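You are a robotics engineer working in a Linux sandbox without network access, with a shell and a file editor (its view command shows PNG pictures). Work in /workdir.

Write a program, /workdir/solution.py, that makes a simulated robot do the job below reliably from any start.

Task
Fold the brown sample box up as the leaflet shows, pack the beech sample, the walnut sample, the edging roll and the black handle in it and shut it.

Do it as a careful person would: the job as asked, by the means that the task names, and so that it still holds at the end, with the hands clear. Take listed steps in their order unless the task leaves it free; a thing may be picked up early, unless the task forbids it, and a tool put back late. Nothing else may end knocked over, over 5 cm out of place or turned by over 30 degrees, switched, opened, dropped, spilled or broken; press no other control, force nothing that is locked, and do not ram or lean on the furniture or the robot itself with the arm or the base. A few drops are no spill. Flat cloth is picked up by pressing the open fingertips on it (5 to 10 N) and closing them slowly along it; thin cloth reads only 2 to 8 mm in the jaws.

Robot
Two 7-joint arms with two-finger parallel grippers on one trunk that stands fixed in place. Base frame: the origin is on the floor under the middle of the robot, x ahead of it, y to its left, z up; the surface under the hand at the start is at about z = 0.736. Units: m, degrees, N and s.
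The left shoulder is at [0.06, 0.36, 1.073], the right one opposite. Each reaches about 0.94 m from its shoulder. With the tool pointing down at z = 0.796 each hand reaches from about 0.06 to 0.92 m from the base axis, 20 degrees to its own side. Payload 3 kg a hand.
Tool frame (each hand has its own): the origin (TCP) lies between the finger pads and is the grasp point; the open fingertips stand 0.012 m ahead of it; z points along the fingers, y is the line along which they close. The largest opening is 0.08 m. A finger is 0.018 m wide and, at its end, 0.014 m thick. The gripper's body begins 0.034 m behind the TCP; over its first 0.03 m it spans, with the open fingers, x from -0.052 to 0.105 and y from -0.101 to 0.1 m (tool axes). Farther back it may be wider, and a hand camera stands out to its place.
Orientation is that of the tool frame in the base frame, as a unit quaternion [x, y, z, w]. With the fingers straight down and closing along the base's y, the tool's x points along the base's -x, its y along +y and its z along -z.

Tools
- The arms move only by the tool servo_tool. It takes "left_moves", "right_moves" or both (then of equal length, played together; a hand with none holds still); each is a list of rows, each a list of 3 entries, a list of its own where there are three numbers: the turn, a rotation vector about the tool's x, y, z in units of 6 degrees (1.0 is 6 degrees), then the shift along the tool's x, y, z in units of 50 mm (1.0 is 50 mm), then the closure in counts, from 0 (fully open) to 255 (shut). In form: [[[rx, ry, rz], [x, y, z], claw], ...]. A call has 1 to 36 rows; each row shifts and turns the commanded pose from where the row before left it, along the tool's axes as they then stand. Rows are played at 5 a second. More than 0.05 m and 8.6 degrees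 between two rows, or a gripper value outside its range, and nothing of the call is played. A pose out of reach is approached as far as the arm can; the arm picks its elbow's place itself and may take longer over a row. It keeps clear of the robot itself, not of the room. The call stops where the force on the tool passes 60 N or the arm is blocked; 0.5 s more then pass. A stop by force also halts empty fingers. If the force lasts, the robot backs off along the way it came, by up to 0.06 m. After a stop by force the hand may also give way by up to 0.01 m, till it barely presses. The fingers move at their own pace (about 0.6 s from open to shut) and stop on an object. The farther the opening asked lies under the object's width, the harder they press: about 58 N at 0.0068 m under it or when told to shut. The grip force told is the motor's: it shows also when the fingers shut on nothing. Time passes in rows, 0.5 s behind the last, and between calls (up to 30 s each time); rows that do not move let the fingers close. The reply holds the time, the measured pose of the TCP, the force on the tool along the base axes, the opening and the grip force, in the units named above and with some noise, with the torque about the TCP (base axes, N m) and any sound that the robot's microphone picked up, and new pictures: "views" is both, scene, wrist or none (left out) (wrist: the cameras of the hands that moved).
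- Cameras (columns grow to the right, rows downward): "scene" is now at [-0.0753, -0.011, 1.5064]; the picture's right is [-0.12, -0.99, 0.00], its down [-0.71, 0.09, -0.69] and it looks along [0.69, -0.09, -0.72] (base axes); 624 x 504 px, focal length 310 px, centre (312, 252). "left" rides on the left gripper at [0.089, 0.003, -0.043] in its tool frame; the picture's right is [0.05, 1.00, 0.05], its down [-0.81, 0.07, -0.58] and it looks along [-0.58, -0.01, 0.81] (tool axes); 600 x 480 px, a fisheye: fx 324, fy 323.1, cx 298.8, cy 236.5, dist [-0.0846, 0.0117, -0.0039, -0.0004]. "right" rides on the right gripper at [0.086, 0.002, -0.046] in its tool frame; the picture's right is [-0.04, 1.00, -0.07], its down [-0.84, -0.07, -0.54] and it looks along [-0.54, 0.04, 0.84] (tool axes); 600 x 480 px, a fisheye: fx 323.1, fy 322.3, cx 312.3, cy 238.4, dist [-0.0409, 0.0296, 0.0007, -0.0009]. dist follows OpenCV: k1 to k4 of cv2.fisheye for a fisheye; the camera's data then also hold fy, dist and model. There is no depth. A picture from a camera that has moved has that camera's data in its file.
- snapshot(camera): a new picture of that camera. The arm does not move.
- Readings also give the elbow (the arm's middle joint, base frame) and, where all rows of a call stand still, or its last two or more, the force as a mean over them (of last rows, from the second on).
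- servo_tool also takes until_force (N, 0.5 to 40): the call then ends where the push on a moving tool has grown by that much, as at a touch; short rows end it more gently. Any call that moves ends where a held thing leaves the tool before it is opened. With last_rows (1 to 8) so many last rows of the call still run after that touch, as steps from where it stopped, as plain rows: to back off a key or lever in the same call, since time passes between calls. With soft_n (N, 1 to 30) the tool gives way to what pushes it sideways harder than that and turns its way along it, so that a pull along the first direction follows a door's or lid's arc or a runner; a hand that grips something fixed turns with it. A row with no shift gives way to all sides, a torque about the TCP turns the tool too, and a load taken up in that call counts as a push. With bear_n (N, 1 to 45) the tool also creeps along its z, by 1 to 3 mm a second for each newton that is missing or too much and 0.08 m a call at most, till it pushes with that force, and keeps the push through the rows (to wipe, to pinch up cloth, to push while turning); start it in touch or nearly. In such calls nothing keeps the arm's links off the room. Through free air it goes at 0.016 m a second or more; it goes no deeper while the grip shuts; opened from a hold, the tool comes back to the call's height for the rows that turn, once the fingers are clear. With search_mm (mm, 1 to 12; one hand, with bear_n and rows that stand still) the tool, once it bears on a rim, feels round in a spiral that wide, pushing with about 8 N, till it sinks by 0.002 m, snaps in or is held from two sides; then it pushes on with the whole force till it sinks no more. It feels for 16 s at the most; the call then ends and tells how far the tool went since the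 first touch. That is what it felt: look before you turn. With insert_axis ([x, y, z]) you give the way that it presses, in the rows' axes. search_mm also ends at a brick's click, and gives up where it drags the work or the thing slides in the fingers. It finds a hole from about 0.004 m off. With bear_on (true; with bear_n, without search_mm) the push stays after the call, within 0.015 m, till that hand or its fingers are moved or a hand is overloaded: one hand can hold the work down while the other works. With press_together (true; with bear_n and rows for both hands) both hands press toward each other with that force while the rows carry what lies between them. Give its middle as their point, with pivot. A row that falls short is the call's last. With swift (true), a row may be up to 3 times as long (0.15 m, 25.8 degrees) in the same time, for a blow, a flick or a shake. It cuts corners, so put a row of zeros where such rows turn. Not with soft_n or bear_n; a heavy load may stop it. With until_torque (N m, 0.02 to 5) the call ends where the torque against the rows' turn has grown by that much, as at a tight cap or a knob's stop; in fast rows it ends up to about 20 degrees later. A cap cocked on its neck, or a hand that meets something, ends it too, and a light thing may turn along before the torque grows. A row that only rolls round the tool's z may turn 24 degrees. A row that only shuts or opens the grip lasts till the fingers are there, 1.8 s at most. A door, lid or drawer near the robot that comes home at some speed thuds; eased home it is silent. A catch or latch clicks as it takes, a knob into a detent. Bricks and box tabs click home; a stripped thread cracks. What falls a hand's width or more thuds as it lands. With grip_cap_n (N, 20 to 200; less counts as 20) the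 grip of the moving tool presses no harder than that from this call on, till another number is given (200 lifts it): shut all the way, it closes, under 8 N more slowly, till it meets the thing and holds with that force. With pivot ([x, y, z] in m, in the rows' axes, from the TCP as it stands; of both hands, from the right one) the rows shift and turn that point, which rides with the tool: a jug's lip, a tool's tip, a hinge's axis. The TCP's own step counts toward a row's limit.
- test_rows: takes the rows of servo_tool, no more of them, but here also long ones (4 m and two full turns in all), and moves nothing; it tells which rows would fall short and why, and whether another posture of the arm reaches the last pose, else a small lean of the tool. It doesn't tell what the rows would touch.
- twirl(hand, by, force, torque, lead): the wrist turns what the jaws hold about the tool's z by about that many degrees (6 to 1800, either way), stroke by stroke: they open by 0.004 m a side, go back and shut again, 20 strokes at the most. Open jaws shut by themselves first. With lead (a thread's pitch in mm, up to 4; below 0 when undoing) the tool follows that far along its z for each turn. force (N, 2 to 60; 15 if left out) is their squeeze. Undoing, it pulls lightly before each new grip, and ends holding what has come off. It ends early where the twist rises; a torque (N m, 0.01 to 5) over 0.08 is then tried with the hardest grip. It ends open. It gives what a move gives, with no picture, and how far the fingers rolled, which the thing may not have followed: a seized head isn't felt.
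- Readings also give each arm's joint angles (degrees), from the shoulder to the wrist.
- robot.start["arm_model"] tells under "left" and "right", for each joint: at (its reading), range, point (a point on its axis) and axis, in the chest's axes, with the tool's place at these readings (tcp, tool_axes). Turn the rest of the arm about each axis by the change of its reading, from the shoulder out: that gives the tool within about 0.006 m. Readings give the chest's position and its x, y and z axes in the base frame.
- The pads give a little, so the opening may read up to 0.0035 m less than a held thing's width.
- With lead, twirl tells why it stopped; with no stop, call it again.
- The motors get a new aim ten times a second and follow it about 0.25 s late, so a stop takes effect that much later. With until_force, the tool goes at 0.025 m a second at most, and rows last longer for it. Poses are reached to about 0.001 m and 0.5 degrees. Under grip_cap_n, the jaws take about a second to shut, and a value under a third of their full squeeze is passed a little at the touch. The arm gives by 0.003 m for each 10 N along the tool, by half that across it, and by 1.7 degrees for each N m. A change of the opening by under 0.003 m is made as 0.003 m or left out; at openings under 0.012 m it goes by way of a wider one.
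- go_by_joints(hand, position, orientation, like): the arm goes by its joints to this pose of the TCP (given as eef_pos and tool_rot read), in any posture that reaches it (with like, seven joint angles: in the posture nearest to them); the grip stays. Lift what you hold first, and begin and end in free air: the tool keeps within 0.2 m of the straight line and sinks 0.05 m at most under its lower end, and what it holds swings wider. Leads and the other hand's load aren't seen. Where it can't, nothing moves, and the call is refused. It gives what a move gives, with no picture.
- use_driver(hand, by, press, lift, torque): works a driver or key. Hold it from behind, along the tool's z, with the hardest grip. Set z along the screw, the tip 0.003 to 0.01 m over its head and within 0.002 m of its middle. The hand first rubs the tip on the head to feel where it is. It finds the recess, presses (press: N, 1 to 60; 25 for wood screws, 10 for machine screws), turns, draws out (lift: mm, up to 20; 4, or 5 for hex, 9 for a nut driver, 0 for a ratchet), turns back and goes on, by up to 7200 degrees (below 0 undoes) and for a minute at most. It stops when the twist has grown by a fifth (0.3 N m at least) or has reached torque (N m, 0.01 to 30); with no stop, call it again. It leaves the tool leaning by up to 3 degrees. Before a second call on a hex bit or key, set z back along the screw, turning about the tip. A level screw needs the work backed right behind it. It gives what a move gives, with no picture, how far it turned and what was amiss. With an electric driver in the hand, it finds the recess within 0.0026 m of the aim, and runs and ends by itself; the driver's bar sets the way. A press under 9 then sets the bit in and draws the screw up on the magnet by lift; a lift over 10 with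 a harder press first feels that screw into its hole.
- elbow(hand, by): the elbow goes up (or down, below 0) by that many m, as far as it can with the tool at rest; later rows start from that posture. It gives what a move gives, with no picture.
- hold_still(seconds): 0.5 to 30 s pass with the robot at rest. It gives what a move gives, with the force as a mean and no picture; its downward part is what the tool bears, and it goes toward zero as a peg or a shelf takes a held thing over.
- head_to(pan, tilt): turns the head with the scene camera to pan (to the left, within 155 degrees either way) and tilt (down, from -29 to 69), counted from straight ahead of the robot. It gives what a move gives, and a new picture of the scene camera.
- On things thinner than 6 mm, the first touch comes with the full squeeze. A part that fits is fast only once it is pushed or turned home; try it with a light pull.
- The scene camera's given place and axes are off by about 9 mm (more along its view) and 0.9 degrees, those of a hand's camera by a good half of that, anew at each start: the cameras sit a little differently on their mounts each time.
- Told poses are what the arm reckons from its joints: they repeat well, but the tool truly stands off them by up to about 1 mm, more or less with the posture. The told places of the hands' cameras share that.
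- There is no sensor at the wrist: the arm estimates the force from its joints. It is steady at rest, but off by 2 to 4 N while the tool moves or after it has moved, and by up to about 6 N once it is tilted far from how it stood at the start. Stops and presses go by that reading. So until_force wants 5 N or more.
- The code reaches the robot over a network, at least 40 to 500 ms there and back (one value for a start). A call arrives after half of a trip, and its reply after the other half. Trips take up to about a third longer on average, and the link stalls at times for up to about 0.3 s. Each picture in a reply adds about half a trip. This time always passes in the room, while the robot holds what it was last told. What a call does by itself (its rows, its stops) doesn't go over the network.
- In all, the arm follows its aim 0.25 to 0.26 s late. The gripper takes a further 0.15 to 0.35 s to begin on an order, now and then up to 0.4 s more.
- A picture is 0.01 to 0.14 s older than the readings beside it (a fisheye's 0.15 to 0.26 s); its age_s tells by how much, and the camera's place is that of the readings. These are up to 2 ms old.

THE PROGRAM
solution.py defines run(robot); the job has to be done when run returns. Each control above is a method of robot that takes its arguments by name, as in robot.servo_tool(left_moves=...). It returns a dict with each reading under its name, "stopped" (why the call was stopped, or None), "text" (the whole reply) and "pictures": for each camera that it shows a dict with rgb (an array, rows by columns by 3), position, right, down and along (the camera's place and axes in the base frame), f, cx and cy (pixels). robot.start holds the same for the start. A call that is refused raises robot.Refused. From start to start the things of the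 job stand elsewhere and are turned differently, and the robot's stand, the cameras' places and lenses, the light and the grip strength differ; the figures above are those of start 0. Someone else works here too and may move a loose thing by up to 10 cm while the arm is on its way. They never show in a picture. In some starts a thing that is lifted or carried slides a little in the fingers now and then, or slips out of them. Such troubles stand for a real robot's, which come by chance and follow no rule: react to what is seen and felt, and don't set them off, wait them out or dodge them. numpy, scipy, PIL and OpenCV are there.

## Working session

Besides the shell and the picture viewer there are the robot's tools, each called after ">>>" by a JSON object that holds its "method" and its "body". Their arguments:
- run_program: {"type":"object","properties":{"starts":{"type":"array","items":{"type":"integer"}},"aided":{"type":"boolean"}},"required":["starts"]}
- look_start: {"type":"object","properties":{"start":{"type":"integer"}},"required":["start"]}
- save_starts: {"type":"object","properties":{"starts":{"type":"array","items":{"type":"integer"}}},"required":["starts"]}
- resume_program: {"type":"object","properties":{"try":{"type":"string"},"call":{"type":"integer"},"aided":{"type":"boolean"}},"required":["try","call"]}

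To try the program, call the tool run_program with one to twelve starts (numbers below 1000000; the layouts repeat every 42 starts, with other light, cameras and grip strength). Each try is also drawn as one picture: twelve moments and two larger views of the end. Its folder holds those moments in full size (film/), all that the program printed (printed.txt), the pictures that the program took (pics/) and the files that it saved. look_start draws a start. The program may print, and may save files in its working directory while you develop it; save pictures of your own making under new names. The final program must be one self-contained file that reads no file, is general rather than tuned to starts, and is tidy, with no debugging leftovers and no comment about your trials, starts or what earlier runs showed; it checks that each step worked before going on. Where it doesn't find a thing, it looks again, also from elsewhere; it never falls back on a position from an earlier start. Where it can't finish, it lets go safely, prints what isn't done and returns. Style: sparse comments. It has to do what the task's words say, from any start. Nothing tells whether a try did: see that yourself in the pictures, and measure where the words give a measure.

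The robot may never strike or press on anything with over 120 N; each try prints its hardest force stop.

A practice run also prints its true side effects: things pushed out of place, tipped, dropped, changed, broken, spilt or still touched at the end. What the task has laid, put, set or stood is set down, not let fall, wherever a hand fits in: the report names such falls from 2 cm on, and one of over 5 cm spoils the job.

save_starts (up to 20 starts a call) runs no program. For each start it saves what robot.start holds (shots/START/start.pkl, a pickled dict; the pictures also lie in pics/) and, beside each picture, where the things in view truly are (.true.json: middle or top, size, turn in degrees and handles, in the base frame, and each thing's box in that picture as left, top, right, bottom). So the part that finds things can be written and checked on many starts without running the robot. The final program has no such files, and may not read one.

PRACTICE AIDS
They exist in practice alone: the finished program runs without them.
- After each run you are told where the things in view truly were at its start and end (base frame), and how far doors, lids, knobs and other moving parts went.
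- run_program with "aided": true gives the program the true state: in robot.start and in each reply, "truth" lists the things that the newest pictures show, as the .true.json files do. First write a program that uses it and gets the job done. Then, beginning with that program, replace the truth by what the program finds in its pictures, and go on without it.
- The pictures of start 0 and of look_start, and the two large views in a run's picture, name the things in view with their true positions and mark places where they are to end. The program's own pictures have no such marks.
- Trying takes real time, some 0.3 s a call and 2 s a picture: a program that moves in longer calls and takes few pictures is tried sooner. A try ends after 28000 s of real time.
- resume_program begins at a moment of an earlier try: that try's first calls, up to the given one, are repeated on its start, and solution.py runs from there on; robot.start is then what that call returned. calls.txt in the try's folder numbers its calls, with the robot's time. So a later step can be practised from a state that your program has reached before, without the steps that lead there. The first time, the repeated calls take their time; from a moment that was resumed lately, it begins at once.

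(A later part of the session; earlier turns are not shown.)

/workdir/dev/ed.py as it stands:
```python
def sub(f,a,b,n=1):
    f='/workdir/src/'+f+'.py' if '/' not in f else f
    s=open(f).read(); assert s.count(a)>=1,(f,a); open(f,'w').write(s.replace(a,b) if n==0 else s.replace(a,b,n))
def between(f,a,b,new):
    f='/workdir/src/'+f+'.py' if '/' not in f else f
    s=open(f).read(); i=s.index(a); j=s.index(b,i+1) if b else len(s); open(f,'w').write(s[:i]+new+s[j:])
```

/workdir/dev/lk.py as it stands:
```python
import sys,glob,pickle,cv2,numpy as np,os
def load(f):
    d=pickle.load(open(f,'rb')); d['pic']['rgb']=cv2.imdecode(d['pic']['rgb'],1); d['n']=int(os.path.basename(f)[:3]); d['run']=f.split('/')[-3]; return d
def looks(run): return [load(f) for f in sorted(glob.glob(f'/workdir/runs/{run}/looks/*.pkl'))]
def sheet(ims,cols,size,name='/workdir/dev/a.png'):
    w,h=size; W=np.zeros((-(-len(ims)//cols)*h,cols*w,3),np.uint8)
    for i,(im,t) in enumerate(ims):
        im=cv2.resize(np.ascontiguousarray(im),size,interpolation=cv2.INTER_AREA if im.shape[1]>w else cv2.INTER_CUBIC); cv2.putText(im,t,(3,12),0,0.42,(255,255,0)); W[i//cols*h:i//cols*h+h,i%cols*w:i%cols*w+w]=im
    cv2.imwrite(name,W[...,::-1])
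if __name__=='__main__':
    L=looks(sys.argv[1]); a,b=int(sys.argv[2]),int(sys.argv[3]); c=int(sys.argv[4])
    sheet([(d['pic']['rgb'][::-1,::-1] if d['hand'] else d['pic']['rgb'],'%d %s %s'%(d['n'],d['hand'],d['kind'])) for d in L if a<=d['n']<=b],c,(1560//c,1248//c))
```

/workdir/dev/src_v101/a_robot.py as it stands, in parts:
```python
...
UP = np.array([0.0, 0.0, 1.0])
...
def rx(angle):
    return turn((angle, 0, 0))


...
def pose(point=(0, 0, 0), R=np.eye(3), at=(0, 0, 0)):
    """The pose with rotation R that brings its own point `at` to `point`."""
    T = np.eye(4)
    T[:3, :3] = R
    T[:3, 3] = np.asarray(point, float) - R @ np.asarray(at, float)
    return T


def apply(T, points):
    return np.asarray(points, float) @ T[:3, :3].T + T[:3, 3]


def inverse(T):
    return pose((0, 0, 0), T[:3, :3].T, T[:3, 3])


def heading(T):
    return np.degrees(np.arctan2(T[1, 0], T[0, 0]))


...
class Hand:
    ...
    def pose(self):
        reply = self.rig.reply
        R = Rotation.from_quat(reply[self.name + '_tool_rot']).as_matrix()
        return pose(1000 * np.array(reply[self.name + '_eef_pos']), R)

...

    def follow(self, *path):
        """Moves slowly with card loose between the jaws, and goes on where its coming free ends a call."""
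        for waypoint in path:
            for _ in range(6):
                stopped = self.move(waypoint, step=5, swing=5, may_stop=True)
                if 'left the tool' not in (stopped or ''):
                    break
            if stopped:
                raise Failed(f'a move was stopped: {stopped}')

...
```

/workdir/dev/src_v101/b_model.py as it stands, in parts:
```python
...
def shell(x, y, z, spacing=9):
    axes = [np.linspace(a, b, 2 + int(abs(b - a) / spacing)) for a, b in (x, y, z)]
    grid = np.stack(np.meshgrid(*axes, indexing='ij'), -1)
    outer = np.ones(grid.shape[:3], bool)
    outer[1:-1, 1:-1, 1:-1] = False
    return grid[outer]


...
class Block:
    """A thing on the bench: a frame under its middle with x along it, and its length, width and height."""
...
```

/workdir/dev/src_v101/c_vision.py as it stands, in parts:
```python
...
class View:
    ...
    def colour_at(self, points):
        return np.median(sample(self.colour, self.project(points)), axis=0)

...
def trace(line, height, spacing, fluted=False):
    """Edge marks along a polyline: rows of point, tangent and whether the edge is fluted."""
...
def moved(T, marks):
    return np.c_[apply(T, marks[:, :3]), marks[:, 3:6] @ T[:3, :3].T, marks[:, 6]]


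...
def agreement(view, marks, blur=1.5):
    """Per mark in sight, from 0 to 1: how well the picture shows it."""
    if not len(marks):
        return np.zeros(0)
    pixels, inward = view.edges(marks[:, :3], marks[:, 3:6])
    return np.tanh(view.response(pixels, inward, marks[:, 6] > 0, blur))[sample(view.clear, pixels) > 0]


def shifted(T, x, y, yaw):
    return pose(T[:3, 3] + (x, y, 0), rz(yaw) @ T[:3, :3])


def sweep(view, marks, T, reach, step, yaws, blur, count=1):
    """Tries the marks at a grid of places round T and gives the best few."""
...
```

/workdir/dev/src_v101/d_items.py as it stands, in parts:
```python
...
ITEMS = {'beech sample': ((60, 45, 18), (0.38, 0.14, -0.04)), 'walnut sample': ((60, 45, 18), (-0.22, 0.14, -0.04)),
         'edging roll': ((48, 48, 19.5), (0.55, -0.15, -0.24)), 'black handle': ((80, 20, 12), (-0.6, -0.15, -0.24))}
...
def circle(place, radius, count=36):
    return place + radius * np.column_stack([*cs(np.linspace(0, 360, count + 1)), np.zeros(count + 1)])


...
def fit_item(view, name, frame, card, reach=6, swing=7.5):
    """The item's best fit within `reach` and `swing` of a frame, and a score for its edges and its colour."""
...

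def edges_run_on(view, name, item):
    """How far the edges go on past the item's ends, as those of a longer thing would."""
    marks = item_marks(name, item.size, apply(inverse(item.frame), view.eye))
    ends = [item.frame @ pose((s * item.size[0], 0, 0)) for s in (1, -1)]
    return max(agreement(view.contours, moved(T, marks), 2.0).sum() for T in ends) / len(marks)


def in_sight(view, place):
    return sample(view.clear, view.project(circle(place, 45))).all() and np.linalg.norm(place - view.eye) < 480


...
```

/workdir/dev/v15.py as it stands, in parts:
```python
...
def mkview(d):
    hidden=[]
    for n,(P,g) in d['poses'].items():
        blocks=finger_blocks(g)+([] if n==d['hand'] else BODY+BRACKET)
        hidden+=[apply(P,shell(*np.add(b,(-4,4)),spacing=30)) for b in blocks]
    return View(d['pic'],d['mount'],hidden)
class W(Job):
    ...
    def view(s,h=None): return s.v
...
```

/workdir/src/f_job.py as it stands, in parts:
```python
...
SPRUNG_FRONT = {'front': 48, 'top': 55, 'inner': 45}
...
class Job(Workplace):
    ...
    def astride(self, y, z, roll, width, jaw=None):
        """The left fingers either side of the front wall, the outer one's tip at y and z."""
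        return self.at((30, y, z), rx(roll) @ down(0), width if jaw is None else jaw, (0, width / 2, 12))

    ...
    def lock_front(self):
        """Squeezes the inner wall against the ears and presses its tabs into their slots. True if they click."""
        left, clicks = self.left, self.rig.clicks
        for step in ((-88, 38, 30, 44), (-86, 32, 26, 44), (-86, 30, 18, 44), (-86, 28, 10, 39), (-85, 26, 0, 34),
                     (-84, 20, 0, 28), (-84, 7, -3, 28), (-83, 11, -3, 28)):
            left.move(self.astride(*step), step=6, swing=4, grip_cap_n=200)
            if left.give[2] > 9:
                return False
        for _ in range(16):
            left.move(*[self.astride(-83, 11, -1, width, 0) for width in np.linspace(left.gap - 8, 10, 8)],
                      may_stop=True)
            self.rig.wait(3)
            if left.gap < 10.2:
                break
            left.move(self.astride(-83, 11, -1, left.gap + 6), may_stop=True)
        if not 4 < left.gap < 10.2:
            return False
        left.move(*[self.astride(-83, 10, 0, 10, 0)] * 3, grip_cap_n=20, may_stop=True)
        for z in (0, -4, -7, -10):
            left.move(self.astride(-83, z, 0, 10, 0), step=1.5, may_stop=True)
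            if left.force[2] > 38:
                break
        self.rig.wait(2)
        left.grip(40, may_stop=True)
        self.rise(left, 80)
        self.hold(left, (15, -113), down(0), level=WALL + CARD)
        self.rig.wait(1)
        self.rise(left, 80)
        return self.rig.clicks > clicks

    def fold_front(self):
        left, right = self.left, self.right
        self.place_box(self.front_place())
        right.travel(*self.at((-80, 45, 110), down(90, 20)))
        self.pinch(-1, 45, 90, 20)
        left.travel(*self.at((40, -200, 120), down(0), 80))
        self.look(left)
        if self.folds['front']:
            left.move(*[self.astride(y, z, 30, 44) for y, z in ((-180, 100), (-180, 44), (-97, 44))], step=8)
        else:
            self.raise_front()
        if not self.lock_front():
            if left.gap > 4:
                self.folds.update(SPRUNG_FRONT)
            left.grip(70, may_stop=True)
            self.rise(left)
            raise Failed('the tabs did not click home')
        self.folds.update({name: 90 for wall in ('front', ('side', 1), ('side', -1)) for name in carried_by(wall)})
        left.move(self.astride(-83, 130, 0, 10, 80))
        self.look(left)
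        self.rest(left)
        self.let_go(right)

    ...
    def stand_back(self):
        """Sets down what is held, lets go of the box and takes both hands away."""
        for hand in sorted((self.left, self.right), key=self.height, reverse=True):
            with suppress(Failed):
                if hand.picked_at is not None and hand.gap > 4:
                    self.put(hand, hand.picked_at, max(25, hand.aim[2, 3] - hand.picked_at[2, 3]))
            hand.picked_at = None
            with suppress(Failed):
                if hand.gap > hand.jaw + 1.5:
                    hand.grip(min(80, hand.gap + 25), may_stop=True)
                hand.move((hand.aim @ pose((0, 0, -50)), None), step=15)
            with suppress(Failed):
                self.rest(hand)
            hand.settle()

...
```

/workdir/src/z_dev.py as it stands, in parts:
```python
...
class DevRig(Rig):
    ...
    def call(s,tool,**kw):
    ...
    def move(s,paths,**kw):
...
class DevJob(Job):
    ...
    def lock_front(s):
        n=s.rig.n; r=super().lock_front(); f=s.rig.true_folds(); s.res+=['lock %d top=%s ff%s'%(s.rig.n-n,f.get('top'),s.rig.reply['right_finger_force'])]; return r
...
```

View /workdir/dev/a.png

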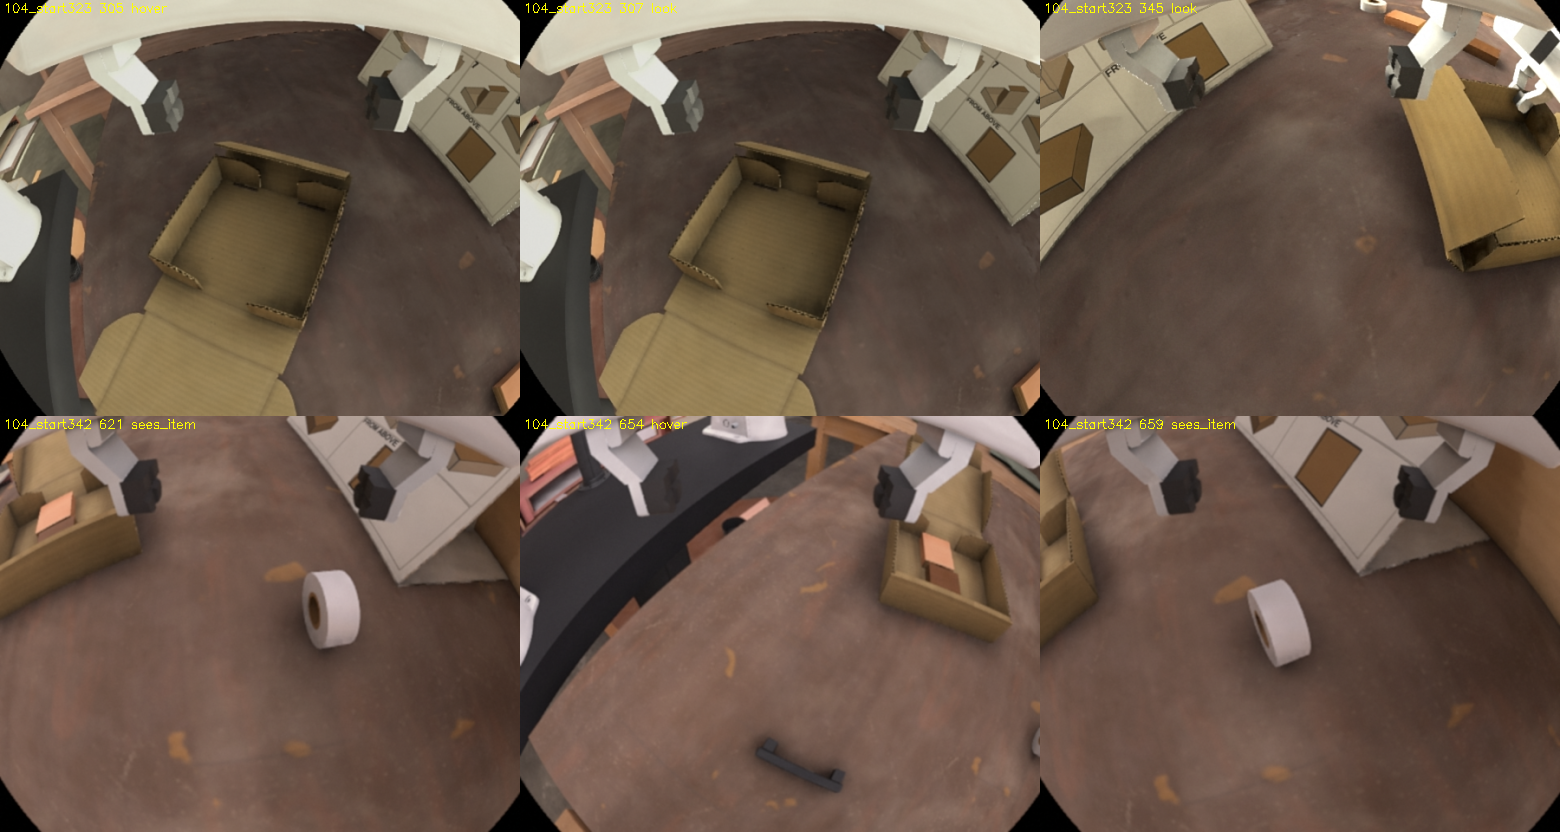

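```bash
cd /workdir; grep -n "held thing" runs/104_start323/log.txt | head -4 | cut -c1-250; dev/t 104_323 291 302 150;  grep "held thing" runs/104_start342/log.txt | tail -3 | cut -c1-200; dev/t 104_342 583 604 150; grep -h "FAILED.*held thing" runs/{0[5-9],1}*/log.txt | cut -c1-60 | wc -l;  grep -H "FAILED.*held thing" runs/{0[5-9],1}*/log.txt | cut -c6-32 | while read a b c; do d=${a%%/*}; n=$(grep -m1 "FAILED.*held thing" runs/$d/log.txt | awk '{print $2}'); echo -n "$d:$n:$(awk -v n=$n '$1==n{print $2}' runs/$d/trace.txt) "; done
```

```text
9:  ! 291 STOP row 1 (left hand): the held thing left the tool; the comman
10:  FAILED 291 a move was stopped: stopped in row 1 (left hand): the held thing left the tool; the commanded pose is now the measured one
291 lock_front front=89 top=96 inner=63 box -0 1 3 y1 t1 r:F -0 1 1
292 stand_back snaps t510
293 stand_back snaps t510
294 stand_back snaps t510
295 stand_back
296 stand_back
297 rise r:e 0.2 1.1 3.2
298 rest r:e -3.2 -0.8 -0.4
299 settle go_by t518 r:e 0.4 0.1 -0.7
300 stand_back back=2 lid=2 box -0 1 40 y-0 t10
301 rise inner=61 box -1 -4 97 y-0 t20
302 rest ear+-=88 front=51 top=56 inner=36 box 60 -36 1 y12 t0 l:e -0.2 0.0 1.5
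  ! 413 STOP row 2 (left hand): the held thing left the tool; the comman
  ! 601 STOP row 5 (right hand): the held thing left the tool; the comma
  FAILED 601 a move was stopped: stopped in row 5 (right hand): the held thing left the tool; the commanded pose is now the measured one
585 travel
588 travel
591 rest
592 travel
595 pick
598 pick
599 lower
600 pick r:g47.0
601 put r:g41.1
602 stand_back snaps t1172
603 stand_back snaps t1172
604 stand_back snaps t1172
23
057_start43:53:put 057_start43:53:put 057_start47:454:put 057_start59:75:put 057_start66:510:put 057_start67:56:put 059_start100:446:put 059_start104:492:put 066_start116:449:put 078_start127:543:put 079_start157:52:put 080_start187:54:put 082_start187:514:put 082_start188:329:raise_front 082_start190:79:put 082_start190:79:put 086_start190:348:turn_up 088_start190:344:turn_up 091_start190:347:follow 104_start323:291:lock_front 104_start338:576:put 104_start340:319:fold_back 104_start342:601:put 
```

```bash
cd /workdir; cp -r src dev/src_v104; cat > /tmp/e.py <<'EOF'
import sys; sys.path.insert(0,'/workdir/dev')
from ed import *
f='f_job'
# interrupted lock
sub('a_robot','''    def follow(self, *path):
        """Moves slowly with card loose between the jaws, and goes on where its coming free ends a call."""
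        for waypoint in path:
            for _ in range(6):
                stopped = self.move(waypoint, step=5, swing=5, may_stop=True)''','''    def follow(self, *path, step=5, swing=5, **options):
        """Moves slowly with card loose between the jaws, and goes on where its coming free ends a call."""
        for waypoint in path:
            for _ in range(6):
                stopped = self.move(waypoint, step=step, swing=swing, may_stop=True, **options)''')
sub(f,'left.move(self.astride(*step), step=6','left.follow(self.astride(*step), step=6')
sub(f,'''        if not self.lock_front():
            if left.gap > 4:
                self.folds.update(SPRUNG_FRONT)
''','''        untouched, self.folds = self.folds, {**self.folds, **SPRUNG_FRONT}
        if not self.lock_front():
            if left.gap < 4:
                self.folds = untouched
''')
sub(f,'if hand.gap > hand.jaw + 1.5:','if 1.5 < hand.gap < 55:')
# roll on its rim
sub('d_items','''def edges_run_on''','''def fit_standing_roll(view, frame, card):
    """The best fit of the roll standing on its rim near a frame, and its score."""
    (diameter, _, width), colour = ITEMS['edging roll']
    rim = trace(circle(np.zeros(3), diameter / 2, 24)[:, :2], 0, 5)
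    results = []
    for yaw in range(0, 180, 9):
        start = shifted(frame, 0, 0, yaw)
        eye = apply(inverse(start), view.eye)
        marks = np.concatenate([moved(pose((0, s * width / 2, diameter / 2), rx(90)), rim) for s in (1, -1)])
        facing = (marks[:, :3] - UP * diameter / 2) * (eye - marks[:, :3])
        marks = marks[(facing[:, 1] > 0) | (facing[:, 0] + facing[:, 2] > 0)]
        T = sweep(view.contours, marks, start, 18, 2, [0], 2.0)[0]
        score = agreement(view.contours, moved(T, marks), 2.0).sum() / len(marks)
        results.append((Block(T, (diameter, width, diameter)), score))
    item, score = max(results, key=lambda result: result[1])
    own = view.colour_at(apply(item.frame, shell((-8, 8), (-5, 5), (diameter - 2, diameter))))
    return item, score, own - card - colour, own - view.colour_at(circle(item.place, 50))


def edges_run_on''')
EOF
python3 /tmp/e.py; cat > dev/v22.py <<'EOF'
import sys; sys.path.insert(0,'/workdir/dev')
from v15 import *
def go(f):
    d=load(f)
    if not d['hand'] or d['card'] is None or 'edging roll' not in d['T']: return
    t=d['T']['edging roll']; fr=pose((*(1000*np.array(t['centre'][:2])),d['box'][2,3])); v=mkview(d)
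    if not in_sight(v,fr[:3,3]): return
    a,sa=fit_item(v,'edging roll',fr,d['card'],15,30); b,sb,c,g=fit_standing_roll(v,fr@pose((8,-5,0)),d['card'])
    return f[14:26]+f[-8:-4],t['tilt'],round(sa,2),round(sb,2),(b.place-fr[:3,3])[:2].round(),round(heading(b.frame)),c,g
for f in sorted(glob.glob('/workdir/runs/104_start342/looks/6[2-9]?.pkl')):
    r=go(f)
    if r: print(*r)
from multiprocessing import Pool
fs=[f for f in sorted(glob.glob('/workdir/runs/10[14]_*/looks/*.pkl')) if '342' not in f][::3]
R=[r for r in Pool(4).map(go,fs) if r]
S=np.array([r[2:4] for r in R]); print(len(R),np.percentile(S,[1,10,50,90,99,100],axis=0).T)
for r in R:
    if r[3]>r[2] and r[3]>0.45: print(*r)
EOF
python3 dev/v22.py
```

```text
104_start342/621 90 0.31 0.68 [ 0. -1.] 81 [-0.24  0.04 -0.06] [ 0.7  -0.15 -0.13]
104_start342/626 90 0.46 0.79 [-2.  1.] 81 [-0.26  0.04 -0.05] [ 0.65 -0.15 -0.12]
104_start342/629 90 0.42 0.74 [-2.  1.] 90 [-0.14  0.04 -0.05] [ 0.66 -0.16 -0.12]
104_start342/635 90 0.08 0.81 [-2.  1.] 90 [-0.21  0.04 -0.05] [ 0.67 -0.15 -0.12]
104_start342/641 90 0.23 0.69 [-2.  1.] 90 [-0.26  0.04 -0.06] [ 0.67 -0.14 -0.13]
104_start342/651 90 0.32 0.63 [0. 1.] 81 [-0.14  0.04 -0.05] [ 0.66 -0.16 -0.12]
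104_start342/659 90 0.16 0.57 [ 0. -1.] 81 [-0.37  0.05 -0.05] [ 0.6  -0.15 -0.12]
104_start342/664 90 0.46 0.78 [-2. -1.] 81 [-0.34  0.05 -0.05] [ 0.62 -0.14 -0.12]
104_start342/667 90 0.4 0.74 [-2. -1.] 90 [-0.14  0.04 -0.05] [ 0.66 -0.15 -0.12]
104_start342/673 90 0.07 0.81 [0. 1.] 90 [-0.19  0.04 -0.05] [ 0.67 -0.16 -0.12]
104_start342/680 90 0.24 0.71 [-2. -1.] 81 [-0.3   0.05 -0.05] [ 0.68 -0.14 -0.13]
104_start342/689 90 0.3 0.65 [ 0. -1.] 81 [-0.28  0.04 -0.05] [ 0.66 -0.16 -0.12]
104_start342/696 90 -0.14 0.6 [-2. -1.] 90 [-0.33  0.05 -0.06] [ 0.66 -0.15 -0.13]
121 [[-0.74  0.65  0.86  0.92  0.92  0.93]
 [ 0.15  0.26  0.42  0.54  0.6   0.61]]
```

```bash
cd /workdir && wc -l src/*.py && cat src/d_items.py
```

```text
  257 src/a_robot.py
   95 src/b_model.py
  286 src/c_vision.py
  108 src/d_items.py
  207 src/e_place.py
  771 src/f_job.py
  163 src/z_dev.py
 1887 total


# Each item's usual size, and its colour less that of the card.
ITEMS = {'beech sample': ((60, 45, 18), (0.38, 0.14, -0.04)), 'walnut sample': ((60, 45, 18), (-0.22, 0.14, -0.04)),
         'edging roll': ((48, 48, 19.5), (0.55, -0.15, -0.24)), 'black handle': ((80, 20, 12), (-0.6, -0.15, -0.24))}
SURVEY_SPOTS = [((700, -40), 195), ((700, -250), 180), ((520, -260), 180), ((520, -80), 180)]


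def item_marks(name, size, eye=None):
    """The edges of an item's top, and of its foot on the sides that face the eye."""
    length, width, height = size
    if name == 'edging roll':
        rim = circle(np.zeros(3), length / 2, 24)[:, :2]
        lines = [rim, 0.46 * rim[::-2]]
    elif name == 'black handle':
        outline = mirrored([(40, -10), (40, -2), (37, -2), (37, 10), (26, 10), (26, -2)])
        lines = [np.array(outline + outline[:1]) * (length / 80, 1)]
    else:
        lines = [ring(-length / 2, length / 2, -width / 2, width / 2)]
    marks = np.concatenate([trace(line, height, 5) for line in lines])
    if eye is None or name == 'edging roll':
        return marks
    facing = np.sum(np.cross(marks[:, 3:6], UP) * (eye - marks[:, :3]), axis=1) > 0.15 * eye[2]
    return np.r_[marks, marks[facing] * (1, 1, 0, 1, 1, 1, 1)]


def circle(place, radius, count=36):
    return place + radius * np.column_stack([*cs(np.linspace(0, 360, count + 1)), np.zeros(count + 1)])


def item_colours(view, name, frame):
    marks = item_marks(name, ITEMS[name][0])
    within = marks[:, :3] + (3.5 if name == 'black handle' else 7) * np.cross(UP, marks[:, 3:6])
    return view.colour_at(apply(frame, within)), view.colour_at(circle(frame[:3, 3], 50))


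def fit_item(view, name, frame, card, reach=6, swing=7.5):
    """The item's best fit within `reach` and `swing` of a frame, and a score for its edges and its colour."""
    usual, colour = np.array(ITEMS[name][0]), card + ITEMS[name][1]
    yaws = [0] if name == 'edging roll' else np.arange(-swing, swing + 1, 7.5)
    contours, results = view.contours, []
    for start in [frame, frame @ pose((0, -6, 0), rz(180))][:2 if name == 'black handle' else 1]:
        marks = item_marks(name, usual, apply(inverse(start), view.eye))
        for guess, scale in product(sweep(contours, marks, start, reach, 2.5, yaws, 3.0, 2), (0.94, 0.98, 1.02, 1.06)):
            size = usual * (scale, scale, 1)
            marks = item_marks(name, size, apply(inverse(guess), view.eye))
            T = sweep(contours, marks, guess, 3, 1, (-5, -2.5, 0, 2.5, 5), 2.0)[0]
            seen = agreement(contours, moved(T, marks), 2.0)
            results.append((Block(T, size), seen.sum() / max(len(seen), 0.75 * len(marks))))
    item, score = max(results, key=lambda result: result[1])
    own, ground = item_colours(view, name, item.frame)
    ground_is_card = np.linalg.norm((ground - card)[1:]) < 0.04
    tint = np.interp(own[0], OVEREXPOSED, (0.09, 0.2))
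    own[0] += card[0] - ground[0] - (0.1 if ground_is_card else 0.3)
    unlike = np.linalg.norm((own - colour) / (0.5 if name == 'black handle' else 0.2, tint, tint))
    return item, score - 0.2 * max(0, unlike - 1.3)


def fit_standing_roll(view, frame, card):
    """The best fit of the roll standing on its rim near a frame, and its score."""
    (diameter, _, width), colour = ITEMS['edging roll']
    rim = trace(circle(np.zeros(3), diameter / 2, 24)[:, :2], 0, 5)
    results = []
    for yaw in range(0, 180, 9):
        start = shifted(frame, 0, 0, yaw)
        eye = apply(inverse(start), view.eye)
        marks = np.concatenate([moved(pose((0, s * width / 2, diameter / 2), rx(90)), rim) for s in (1, -1)])
        facing = (marks[:, :3] - UP * diameter / 2) * (eye - marks[:, :3])
        marks = marks[(facing[:, 1] > 0) | (facing[:, 0] + facing[:, 2] > 0)]
        T = sweep(view.contours, marks, start, 18, 2, [0], 2.0)[0]
        score = agreement(view.contours, moved(T, marks), 2.0).sum() / len(marks)
        results.append((Block(T, (diameter, width, diameter)), score))
    item, score = max(results, key=lambda result: result[1])
    own = view.colour_at(apply(item.frame, shell((-8, 8), (-5, 5), (diameter - 2, diameter))))
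    return item, score, own - card - colour, own - view.colour_at(circle(item.place, 50))


def edges_run_on(view, name, item):
    """How far the edges go on past the item's ends, as those of a longer thing would."""
    marks = item_marks(name, item.size, apply(inverse(item.frame), view.eye))
    ends = [item.frame @ pose((s * item.size[0], 0, 0)) for s in (1, -1)]
    return max(agreement(view.contours, moved(T, marks), 2.0).sum() for T in ends) / len(marks)


def in_sight(view, place):
    return sample(view.clear, view.project(circle(place, 45))).all() and np.linalg.norm(place - view.eye) < 480


def search_item(views, plan, name, card, bench, allowed):
    """The item's best fit anywhere on the bench where `allowed` says it can be, and its score."""
    usual, colour = ITEMS[name]
    middle = pose((670, -100, plan.level))
    yaws = np.arange(0, {'edging roll': 1, 'black handle': 360}.get(name, 180), 12)
    ground, results = cv2.blur(plan.colour, (5, 5)), [(None, 0.0)]
    for T in sweep(plan.toned(card + colour - bench), item_marks(name, usual)[::2], middle, 430, 5, yaws, 1.5, 60):
        if len(results) >= 10 and max(score for _, score in results) > 0.5:
            break
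        place = T[:3, 3]
        nearest = sorted((view for view in views if in_sight(view, place)),
                         key=lambda view: np.linalg.norm(view.eye - place))[:2]
        round_it = sample(ground, plan.project(circle(place, 55)))
        plain = np.linalg.norm((round_it[:, None] - (bench, card))[..., 1:], axis=2).min(1) < 0.06
        if nearest and plain.mean() > 0.35 and allowed(place):
            items, scores = zip(*(fit_item(view, name, T, card) for view in nearest))
            apart = np.linalg.norm(items[0].place - items[-1].place)
            doubt = 0.01 * max(0, apart - 5) + max(0, edges_run_on(nearest[0], name, items[0]) - 0.15)
            results.append((items[0], np.mean(scores) - doubt - 0.3 * max(0, 0.7 - plain.mean())))
    return max(results, key=lambda result: result[1])
```

```bash
cd /workdir && cat src/a_robot.py src/b_model.py
```

```text
"""Folds the sample box, packs the four samples into it and shuts it.

Lengths are in mm and angles in degrees. The box frame has its origin on the bench under the middle
of the base, y toward the lid and z up.
"""
from contextlib import suppress
from copy import copy
from functools import cached_property, lru_cache, partial
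from itertools import product

import cv2
import numpy as np
from scipy.ndimage import map_coordinates, maximum_filter
from scipy.optimize import least_squares
from scipy.spatial.transform import Rotation

TIP = (0, 0, 12)
UP = np.array([0.0, 0.0, 1.0])


class Failed(Exception):
    pass


def cs(angle):
    return np.cos(np.radians(angle)), np.sin(np.radians(angle))


def turn(vector):
    return cv2.Rodrigues(np.radians(np.asarray(vector, float)))[0]


def turn_vector(R):
    return Rotation.from_matrix(R).as_rotvec(degrees=True)


def rx(angle):
    return turn((angle, 0, 0))


def ry(angle):
    return turn((0, angle, 0))


def rz(angle):
    return turn((0, 0, angle))


def wrap(angle, middle=0.0, period=360.0):
    return (angle - middle + period / 2) % period - period / 2 + middle


def down(azimuth, lean=0, roll=0):
    """Tool down with its camera toward azimuth; the body leans that way and rolls to the left of it."""
    return rz(azimuth) @ rx(-roll) @ ry(lean) @ np.diag([1.0, -1.0, -1.0])


def pose(point=(0, 0, 0), R=np.eye(3), at=(0, 0, 0)):
    """The pose with rotation R that brings its own point `at` to `point`."""
    T = np.eye(4)
    T[:3, :3] = R
    T[:3, 3] = np.asarray(point, float) - R @ np.asarray(at, float)
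    return T


def apply(T, points):
    return np.asarray(points, float) @ T[:3, :3].T + T[:3, 3]


def inverse(T):
    return pose((0, 0, 0), T[:3, :3].T, T[:3, 3])


def heading(T):
    return np.degrees(np.arctan2(T[1, 0], T[0, 0]))


def blend(A, B, share):
    R = A[:3, :3] @ turn(share * turn_vector(A[:3, :3].T @ B[:3, :3]))
    return pose(A[:3, 3] + share * (B[:3, 3] - A[:3, 3]), R)


class Hand:
    """One arm. A path is a list of (pose, opening); an opening of None keeps the jaws as they are."""

    def __init__(self, rig, name):
        self.rig, self.name = rig, name
        self.side = 1 if name == 'left' else -1
        self.model = {key: np.array(value, float) for key, value in rig.arm_model[name].items()}
        self.mid_azimuth = 110 if name == 'left' else 250
        self.mount = np.eye(4)
        self.card_colour = None
        self.picked_at = None
        self.aim, self.jaw = self.pose, self.gap

    @property
    def pose(self):
        reply = self.rig.reply
        R = Rotation.from_quat(reply[self.name + '_tool_rot']).as_matrix()
        return pose(1000 * np.array(reply[self.name + '_eef_pos']), R)

    @property
    def force(self):
        return np.array(self.rig.reply[self.name + '_force'])

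    @property
    def gap(self):
        return 1000 * self.rig.reply[self.name + '_finger_gap']

    @property
    def joints(self):
        return np.array(self.rig.reply[self.name + '_joint angles'])

    @property
    def give(self):
        return apply(self.pose, TIP) - apply(self.aim, TIP)

    def forward(self, joints):
        model, T = self.model, self.rig.chest
        points, axes = [], []
        for point, axis, angle in zip(1000 * model['point'], model['axis'], joints - model['at']):
            points.append(apply(T, point))
            axes.append(T[:3, :3] @ axis)
            T = T @ pose(point, turn(axis * angle / np.linalg.norm(axis)), point)
        return T @ pose(1000 * model['tcp'], model['tool_axes'].T), np.array(points), np.array(axes)

    def posture(self, T):
        """Joint angles for T with the elbow up and a little outward, or None if it is out of reach."""
        low, high = self.model['range'].T
        low, high = low + (3, 3, 3, 38, 3, 3, 3), high - 3
        way = T[:3, 3] - apply(self.rig.chest, 1000 * self.model['point'][0])
        bearing = np.degrees(np.arctan2(way[1], way[0]))
        wrist = -self.side * (bearing + 180 - wrap(heading(T), self.mid_azimuth))
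        for swivel in (np.interp(np.hypot(*way[:2]), (400, 580), (15, 35)), 10, -10):
            joints = np.clip([-self.side * bearing - swivel, 35, swivel, 110, 0, 35, wrist], low, high)
            for _ in range(30):
                now, points, axes = self.forward(joints)
                error = np.r_[T[:3, 3] - now[:3, 3], 4 * turn_vector(T[:3, :3] @ now[:3, :3].T)]
                if np.linalg.norm(error) < 0.5:
                    return joints
                J = np.c_[np.radians(np.cross(axes, now[:3, 3] - points)), 4 * axes].T
                J[:, 2] = 0
                step = J.T @ np.linalg.solve(J @ J.T + 0.05 * np.eye(6), error)
                joints = np.clip(joints + step * min(1, 15 / np.abs(step).max()), low, high)
        return None

    def reaches(self, *poses):
        return all(self.posture(T) is not None for T in poses)

    def move(self, *path, **options):
        return self.rig.move({self: path}, **options)

    def shift(self, by, jaw=None, **options):
        return self.move((pose(by) @ self.aim, jaw), **options)

    def grip(self, jaw, **options):
        return self.move((self.aim, jaw), **options)

    def follow(self, *path, step=5, swing=5, **options):
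        """Moves slowly with card loose between the jaws, and goes on where its coming free ends a call."""
        for waypoint in path:
            for _ in range(6):
                stopped = self.move(waypoint, step=step, swing=swing, may_stop=True, **options)
                if 'left the tool' not in (stopped or ''):
                    break
            if stopped:
                raise Failed(f'a move was stopped: {stopped}')

    def lower(self, T, jaw=None):
        """Goes to T gently. False if something is in the way."""
        stopped = self.move((T, jaw), step=4, until_force=10, may_stop=True)
        return not stopped and self.give[2] < 3

    def route(self, T, jaw=None):
        """A straight path to T that turns the wrist the way its range allows."""
        first, last = (wrap(heading(P), self.mid_azimuth) for P in (self.aim, T))
        A, B = (pose(P[:3, 3], rz(-heading(P)) @ P[:3, :3]) for P in (self.aim, T))
        path = []
        for share in np.linspace(0, 1, 2 + int(abs(last - first) / 60))[1:]:
            P = blend(A, B, share)
            path.append((pose(P[:3, 3], rz(first + share * (last - first)) @ P[:3, :3]), jaw))
        return path

    def travel(self, T, jaw=None):
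        self.move(*self.route(T, jaw))
        self.settle()

    def settle(self):
        """In free air: brings the elbow clear of the bench and the other arm, and the tool onto its aim."""
        joints = self.posture(self.aim)
        if joints is None:
            return
        elbow_way = self.forward(joints)[1][3] - self.forward(self.joints)[1][3]
        if np.linalg.norm(elbow_way) > 45 or np.linalg.norm(self.give) > 1.8:
            with suppress(Failed):
                self.rig.call('go_by_joints', hand=self.name, position=(self.aim[:3, 3] / 1000).tolist(),
                              orientation=Rotation.from_matrix(self.aim[:3, :3]).as_quat().tolist(),
                              like=joints.tolist())


class Rig:
    def __init__(self, robot):
        self.robot, self.reply = robot, robot.start
        self.arm_model = robot.start['arm_model']
        self.chest = pose(1000 * np.array(self.reply['chest position']), np.array(self.reply['chest axes']).T)
        self.left, self.right = Hand(self, 'left'), Hand(self, 'right')
        self.clicks = 0

    def call(self, tool, **arguments):
        try:
            reply = getattr(self.robot, tool)(**arguments)
        except self.robot.Refused as refusal:
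            raise Failed(f'{tool} was refused: {refusal}') from None
        if 'left_eef_pos' in reply:
            self.reply = reply
        self.clicks += sum(line.count('click') for line in reply['text'].splitlines() if 'heard' in line)
        return reply

    def wait(self, seconds):
        self.call('hold_still', seconds=seconds)

    def move(self, paths, step=45.0, swing=8.0, may_stop=False, **options):
        """Plays the hands' paths together, waypoint by waypoint. Returns why it stopped, if it did."""
        rows = {hand: [] for hand in paths}
        for index in range(max(map(len, paths.values()))):
            goals = {hand: path[min(index, len(path) - 1)] for hand, path in paths.items()}
            changes = {hand: inverse(hand.aim) @ goals[hand][0] for hand in paths}
            turns = {hand: turn_vector(changes[hand][:3, :3]) for hand in paths}
            count = max(max(np.linalg.norm(changes[hand][:3, 3]) / step, np.linalg.norm(turns[hand]) / swing)
                        for hand in paths)
            count = max(1, int(np.ceil(count - 1e-6)))
            for hand, (goal, jaw) in goals.items():
                hand.aim, hand.jaw = goal, hand.jaw if jaw is None else jaw
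                closure = int(round(np.clip(255 * (1 - hand.jaw / 80), 0, 255)))
                for row in range(count):
                    shift = turn(turns[hand] * row / count).T @ changes[hand][:3, 3] / count
                    rows[hand].append([(turns[hand] / count / 6).tolist(), (shift / 50).tolist(), closure])
        stopped = None
        try:
            for first in range(0, len(next(iter(rows.values()))), 36):
                moves = {hand.name + '_moves': rows[hand][first:first + 36] for hand in paths}
                reply = self.call('servo_tool', **moves, **options)
                stopped = reply['stopped']
                if stopped and may_stop:
                    break
                if stopped:
                    raise Failed(f'a move was stopped: {stopped}')
            if not stopped and any(np.linalg.norm(hand.give) > 22 for hand in paths):
                raise Failed('a hand fell short of its aim')
        except Failed:
            for hand in paths:
                hand.aim = hand.pose
            raise
        for hand in paths:
            if stopped or hand.name + ' hand out of reach' in reply['text']:
                hand.aim = hand.pose
        return stopped


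CARD = 3.0
WALL = 49.2
SIDE_X, EAR_Y, END_Y, WING_X, LID_Y, FLAP_Y = 86.5, 78.2, 81.6, 81.9, 130.8, 284.1


def mirrored(half):
    return half + [(-x, y) for x, y in reversed(half)]


def cut_blank():
    """Panel: (parent, a point of its crease, the direction it points in, outline), all lying flat."""
    panels = {
        'base': (None, (0, 0), 0, mirrored([(SIDE_X, -END_Y), (SIDE_X, END_Y)])),
        'front': ('base', (0, -END_Y), -90, mirrored([(88.3, -END_Y), (88.3, -130.5)])),
        'top': ('front', (0, -130.5), -90, mirrored([(84.5, -130.5), (84.5, -137.4)])),
        'inner': ('top', (0, -137.4), -90, mirrored([(83.8, -137.4), (81, -183.5), (65, -183.5), (65, -186.7),
                                                     (31, -186.7), (31, -183.5)])),
        'back': ('base', (0, END_Y), 90, mirrored([(87, END_Y), (87, LID_Y)])),
        'lid': ('back', (0, LID_Y), 90, mirrored([(WING_X, LID_Y), (WING_X, FLAP_Y)])),
        'flap': ('lid', (0, FLAP_Y), 90, mirrored([(78, FLAP_Y), (66.4, 325.5)])),
    }
    wing = [(WING_X, 137), (90, 138.9), (100, 145.6), (110, 158), (123.6, 182), (123.6, 261.7), (WING_X, 278.3)]
    ears = {e: [(90.5, EAR_Y), (90.5, end), (123.8, end), (133.8, end - 20), (133.8, EAR_Y)]
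            for e, end in ((-1, 136.7), (1, 134.6))}
    for s in (1, -1):
        side = [(SIDE_X, -EAR_Y), (SIDE_X + WALL, -EAR_Y), (SIDE_X + WALL, EAR_Y), (SIDE_X, EAR_Y)]
        panels['side', s] = ('base', (s * SIDE_X, 0), 90 - 90 * s, [(s * x, y) for x, y in side])
        panels['wing', s] = ('lid', (s * WING_X, 0), 90 - 90 * s, [(s * x, y) for x, y in wing])
        for e in (1, -1):
            panels['ear', s, e] = (('side', s), (0, e * EAR_Y), 90 * e, [(s * x, e * y) for x, y in ears[e]])
    return panels


PANELS = cut_blank()


def carried_by(name):
    return [name] + [child for other, panel in PANELS.items() if panel[0] == name for child in carried_by(other)]


def panel_frames(folds):
    frames = {None: np.eye(4)}
    for name, (parent, crease, direction, _) in PANELS.items():
        c, s = cs(direction)
        pivot = (*crease, CARD / 2)
        frames[name] = frames[parent] @ pose(pivot, turn(folds[name] * np.array([s, -c, 0])), pivot)
    return frames


def shell(x, y, z, spacing=9):
    axes = [np.linspace(a, b, 2 + int(abs(b - a) / spacing)) for a, b in (x, y, z)]
    grid = np.stack(np.meshgrid(*axes, indexing='ij'), -1)
    outer = np.ones(grid.shape[:3], bool)
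    outer[1:-1, 1:-1, 1:-1] = False
    return grid[outer]


BODY = [((-22, 22), (-101, 101), (-100, -34)), ((-32, 32), (-60, 60), (-100, -45)),
        ((-52, -20), (-28, 28), (-95, -45)), ((-48, 48), (-48, 48), (-260, -100))]
BRACKET = [((70, 105), (-22, 22), (-72, -42)), ((30, 85), (-15, 15), (-100, -70))]
BODY_POINTS = np.concatenate([shell(*block, spacing=16) for block in BODY + BRACKET])


def finger_blocks(jaw):
    blocks = [((-9, 9), (jaw / 2, jaw / 2 + 14), (-14, 12)), ((-10, 10), (jaw / 2, jaw / 2 + 26), (-34, -14))]
    return blocks + [(x, (-y[1], -y[0]), z) for x, y, z in blocks]


def gripper_points(jaw):
    return np.concatenate([BODY_POINTS] + [shell(*block) for block in finger_blocks(jaw)])


class Block:
    """A thing on the bench: a frame under its middle with x along it, and its length, width and height."""

    def __init__(self, frame, size):
        self.frame, self.size = frame, np.array(size, float)

    @property
    def place(self):
        return self.frame[:3, 3]

    def points(self):
        length, width, height = self.size
        return apply(self.frame, shell((-length / 2, length / 2), (-width / 2, width / 2), (0, height), 12))

    def distance(self, points):
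        excess = np.abs(apply(inverse(self.frame), points) - UP * self.size / 2) - self.size / 2
        return (np.linalg.norm(np.maximum(excess, 0), axis=-1) + np.minimum(excess.max(-1), 0)).min(-1)


def clearance(points, blocks):
    return np.min([block.distance(points) for block in blocks], axis=0)
```

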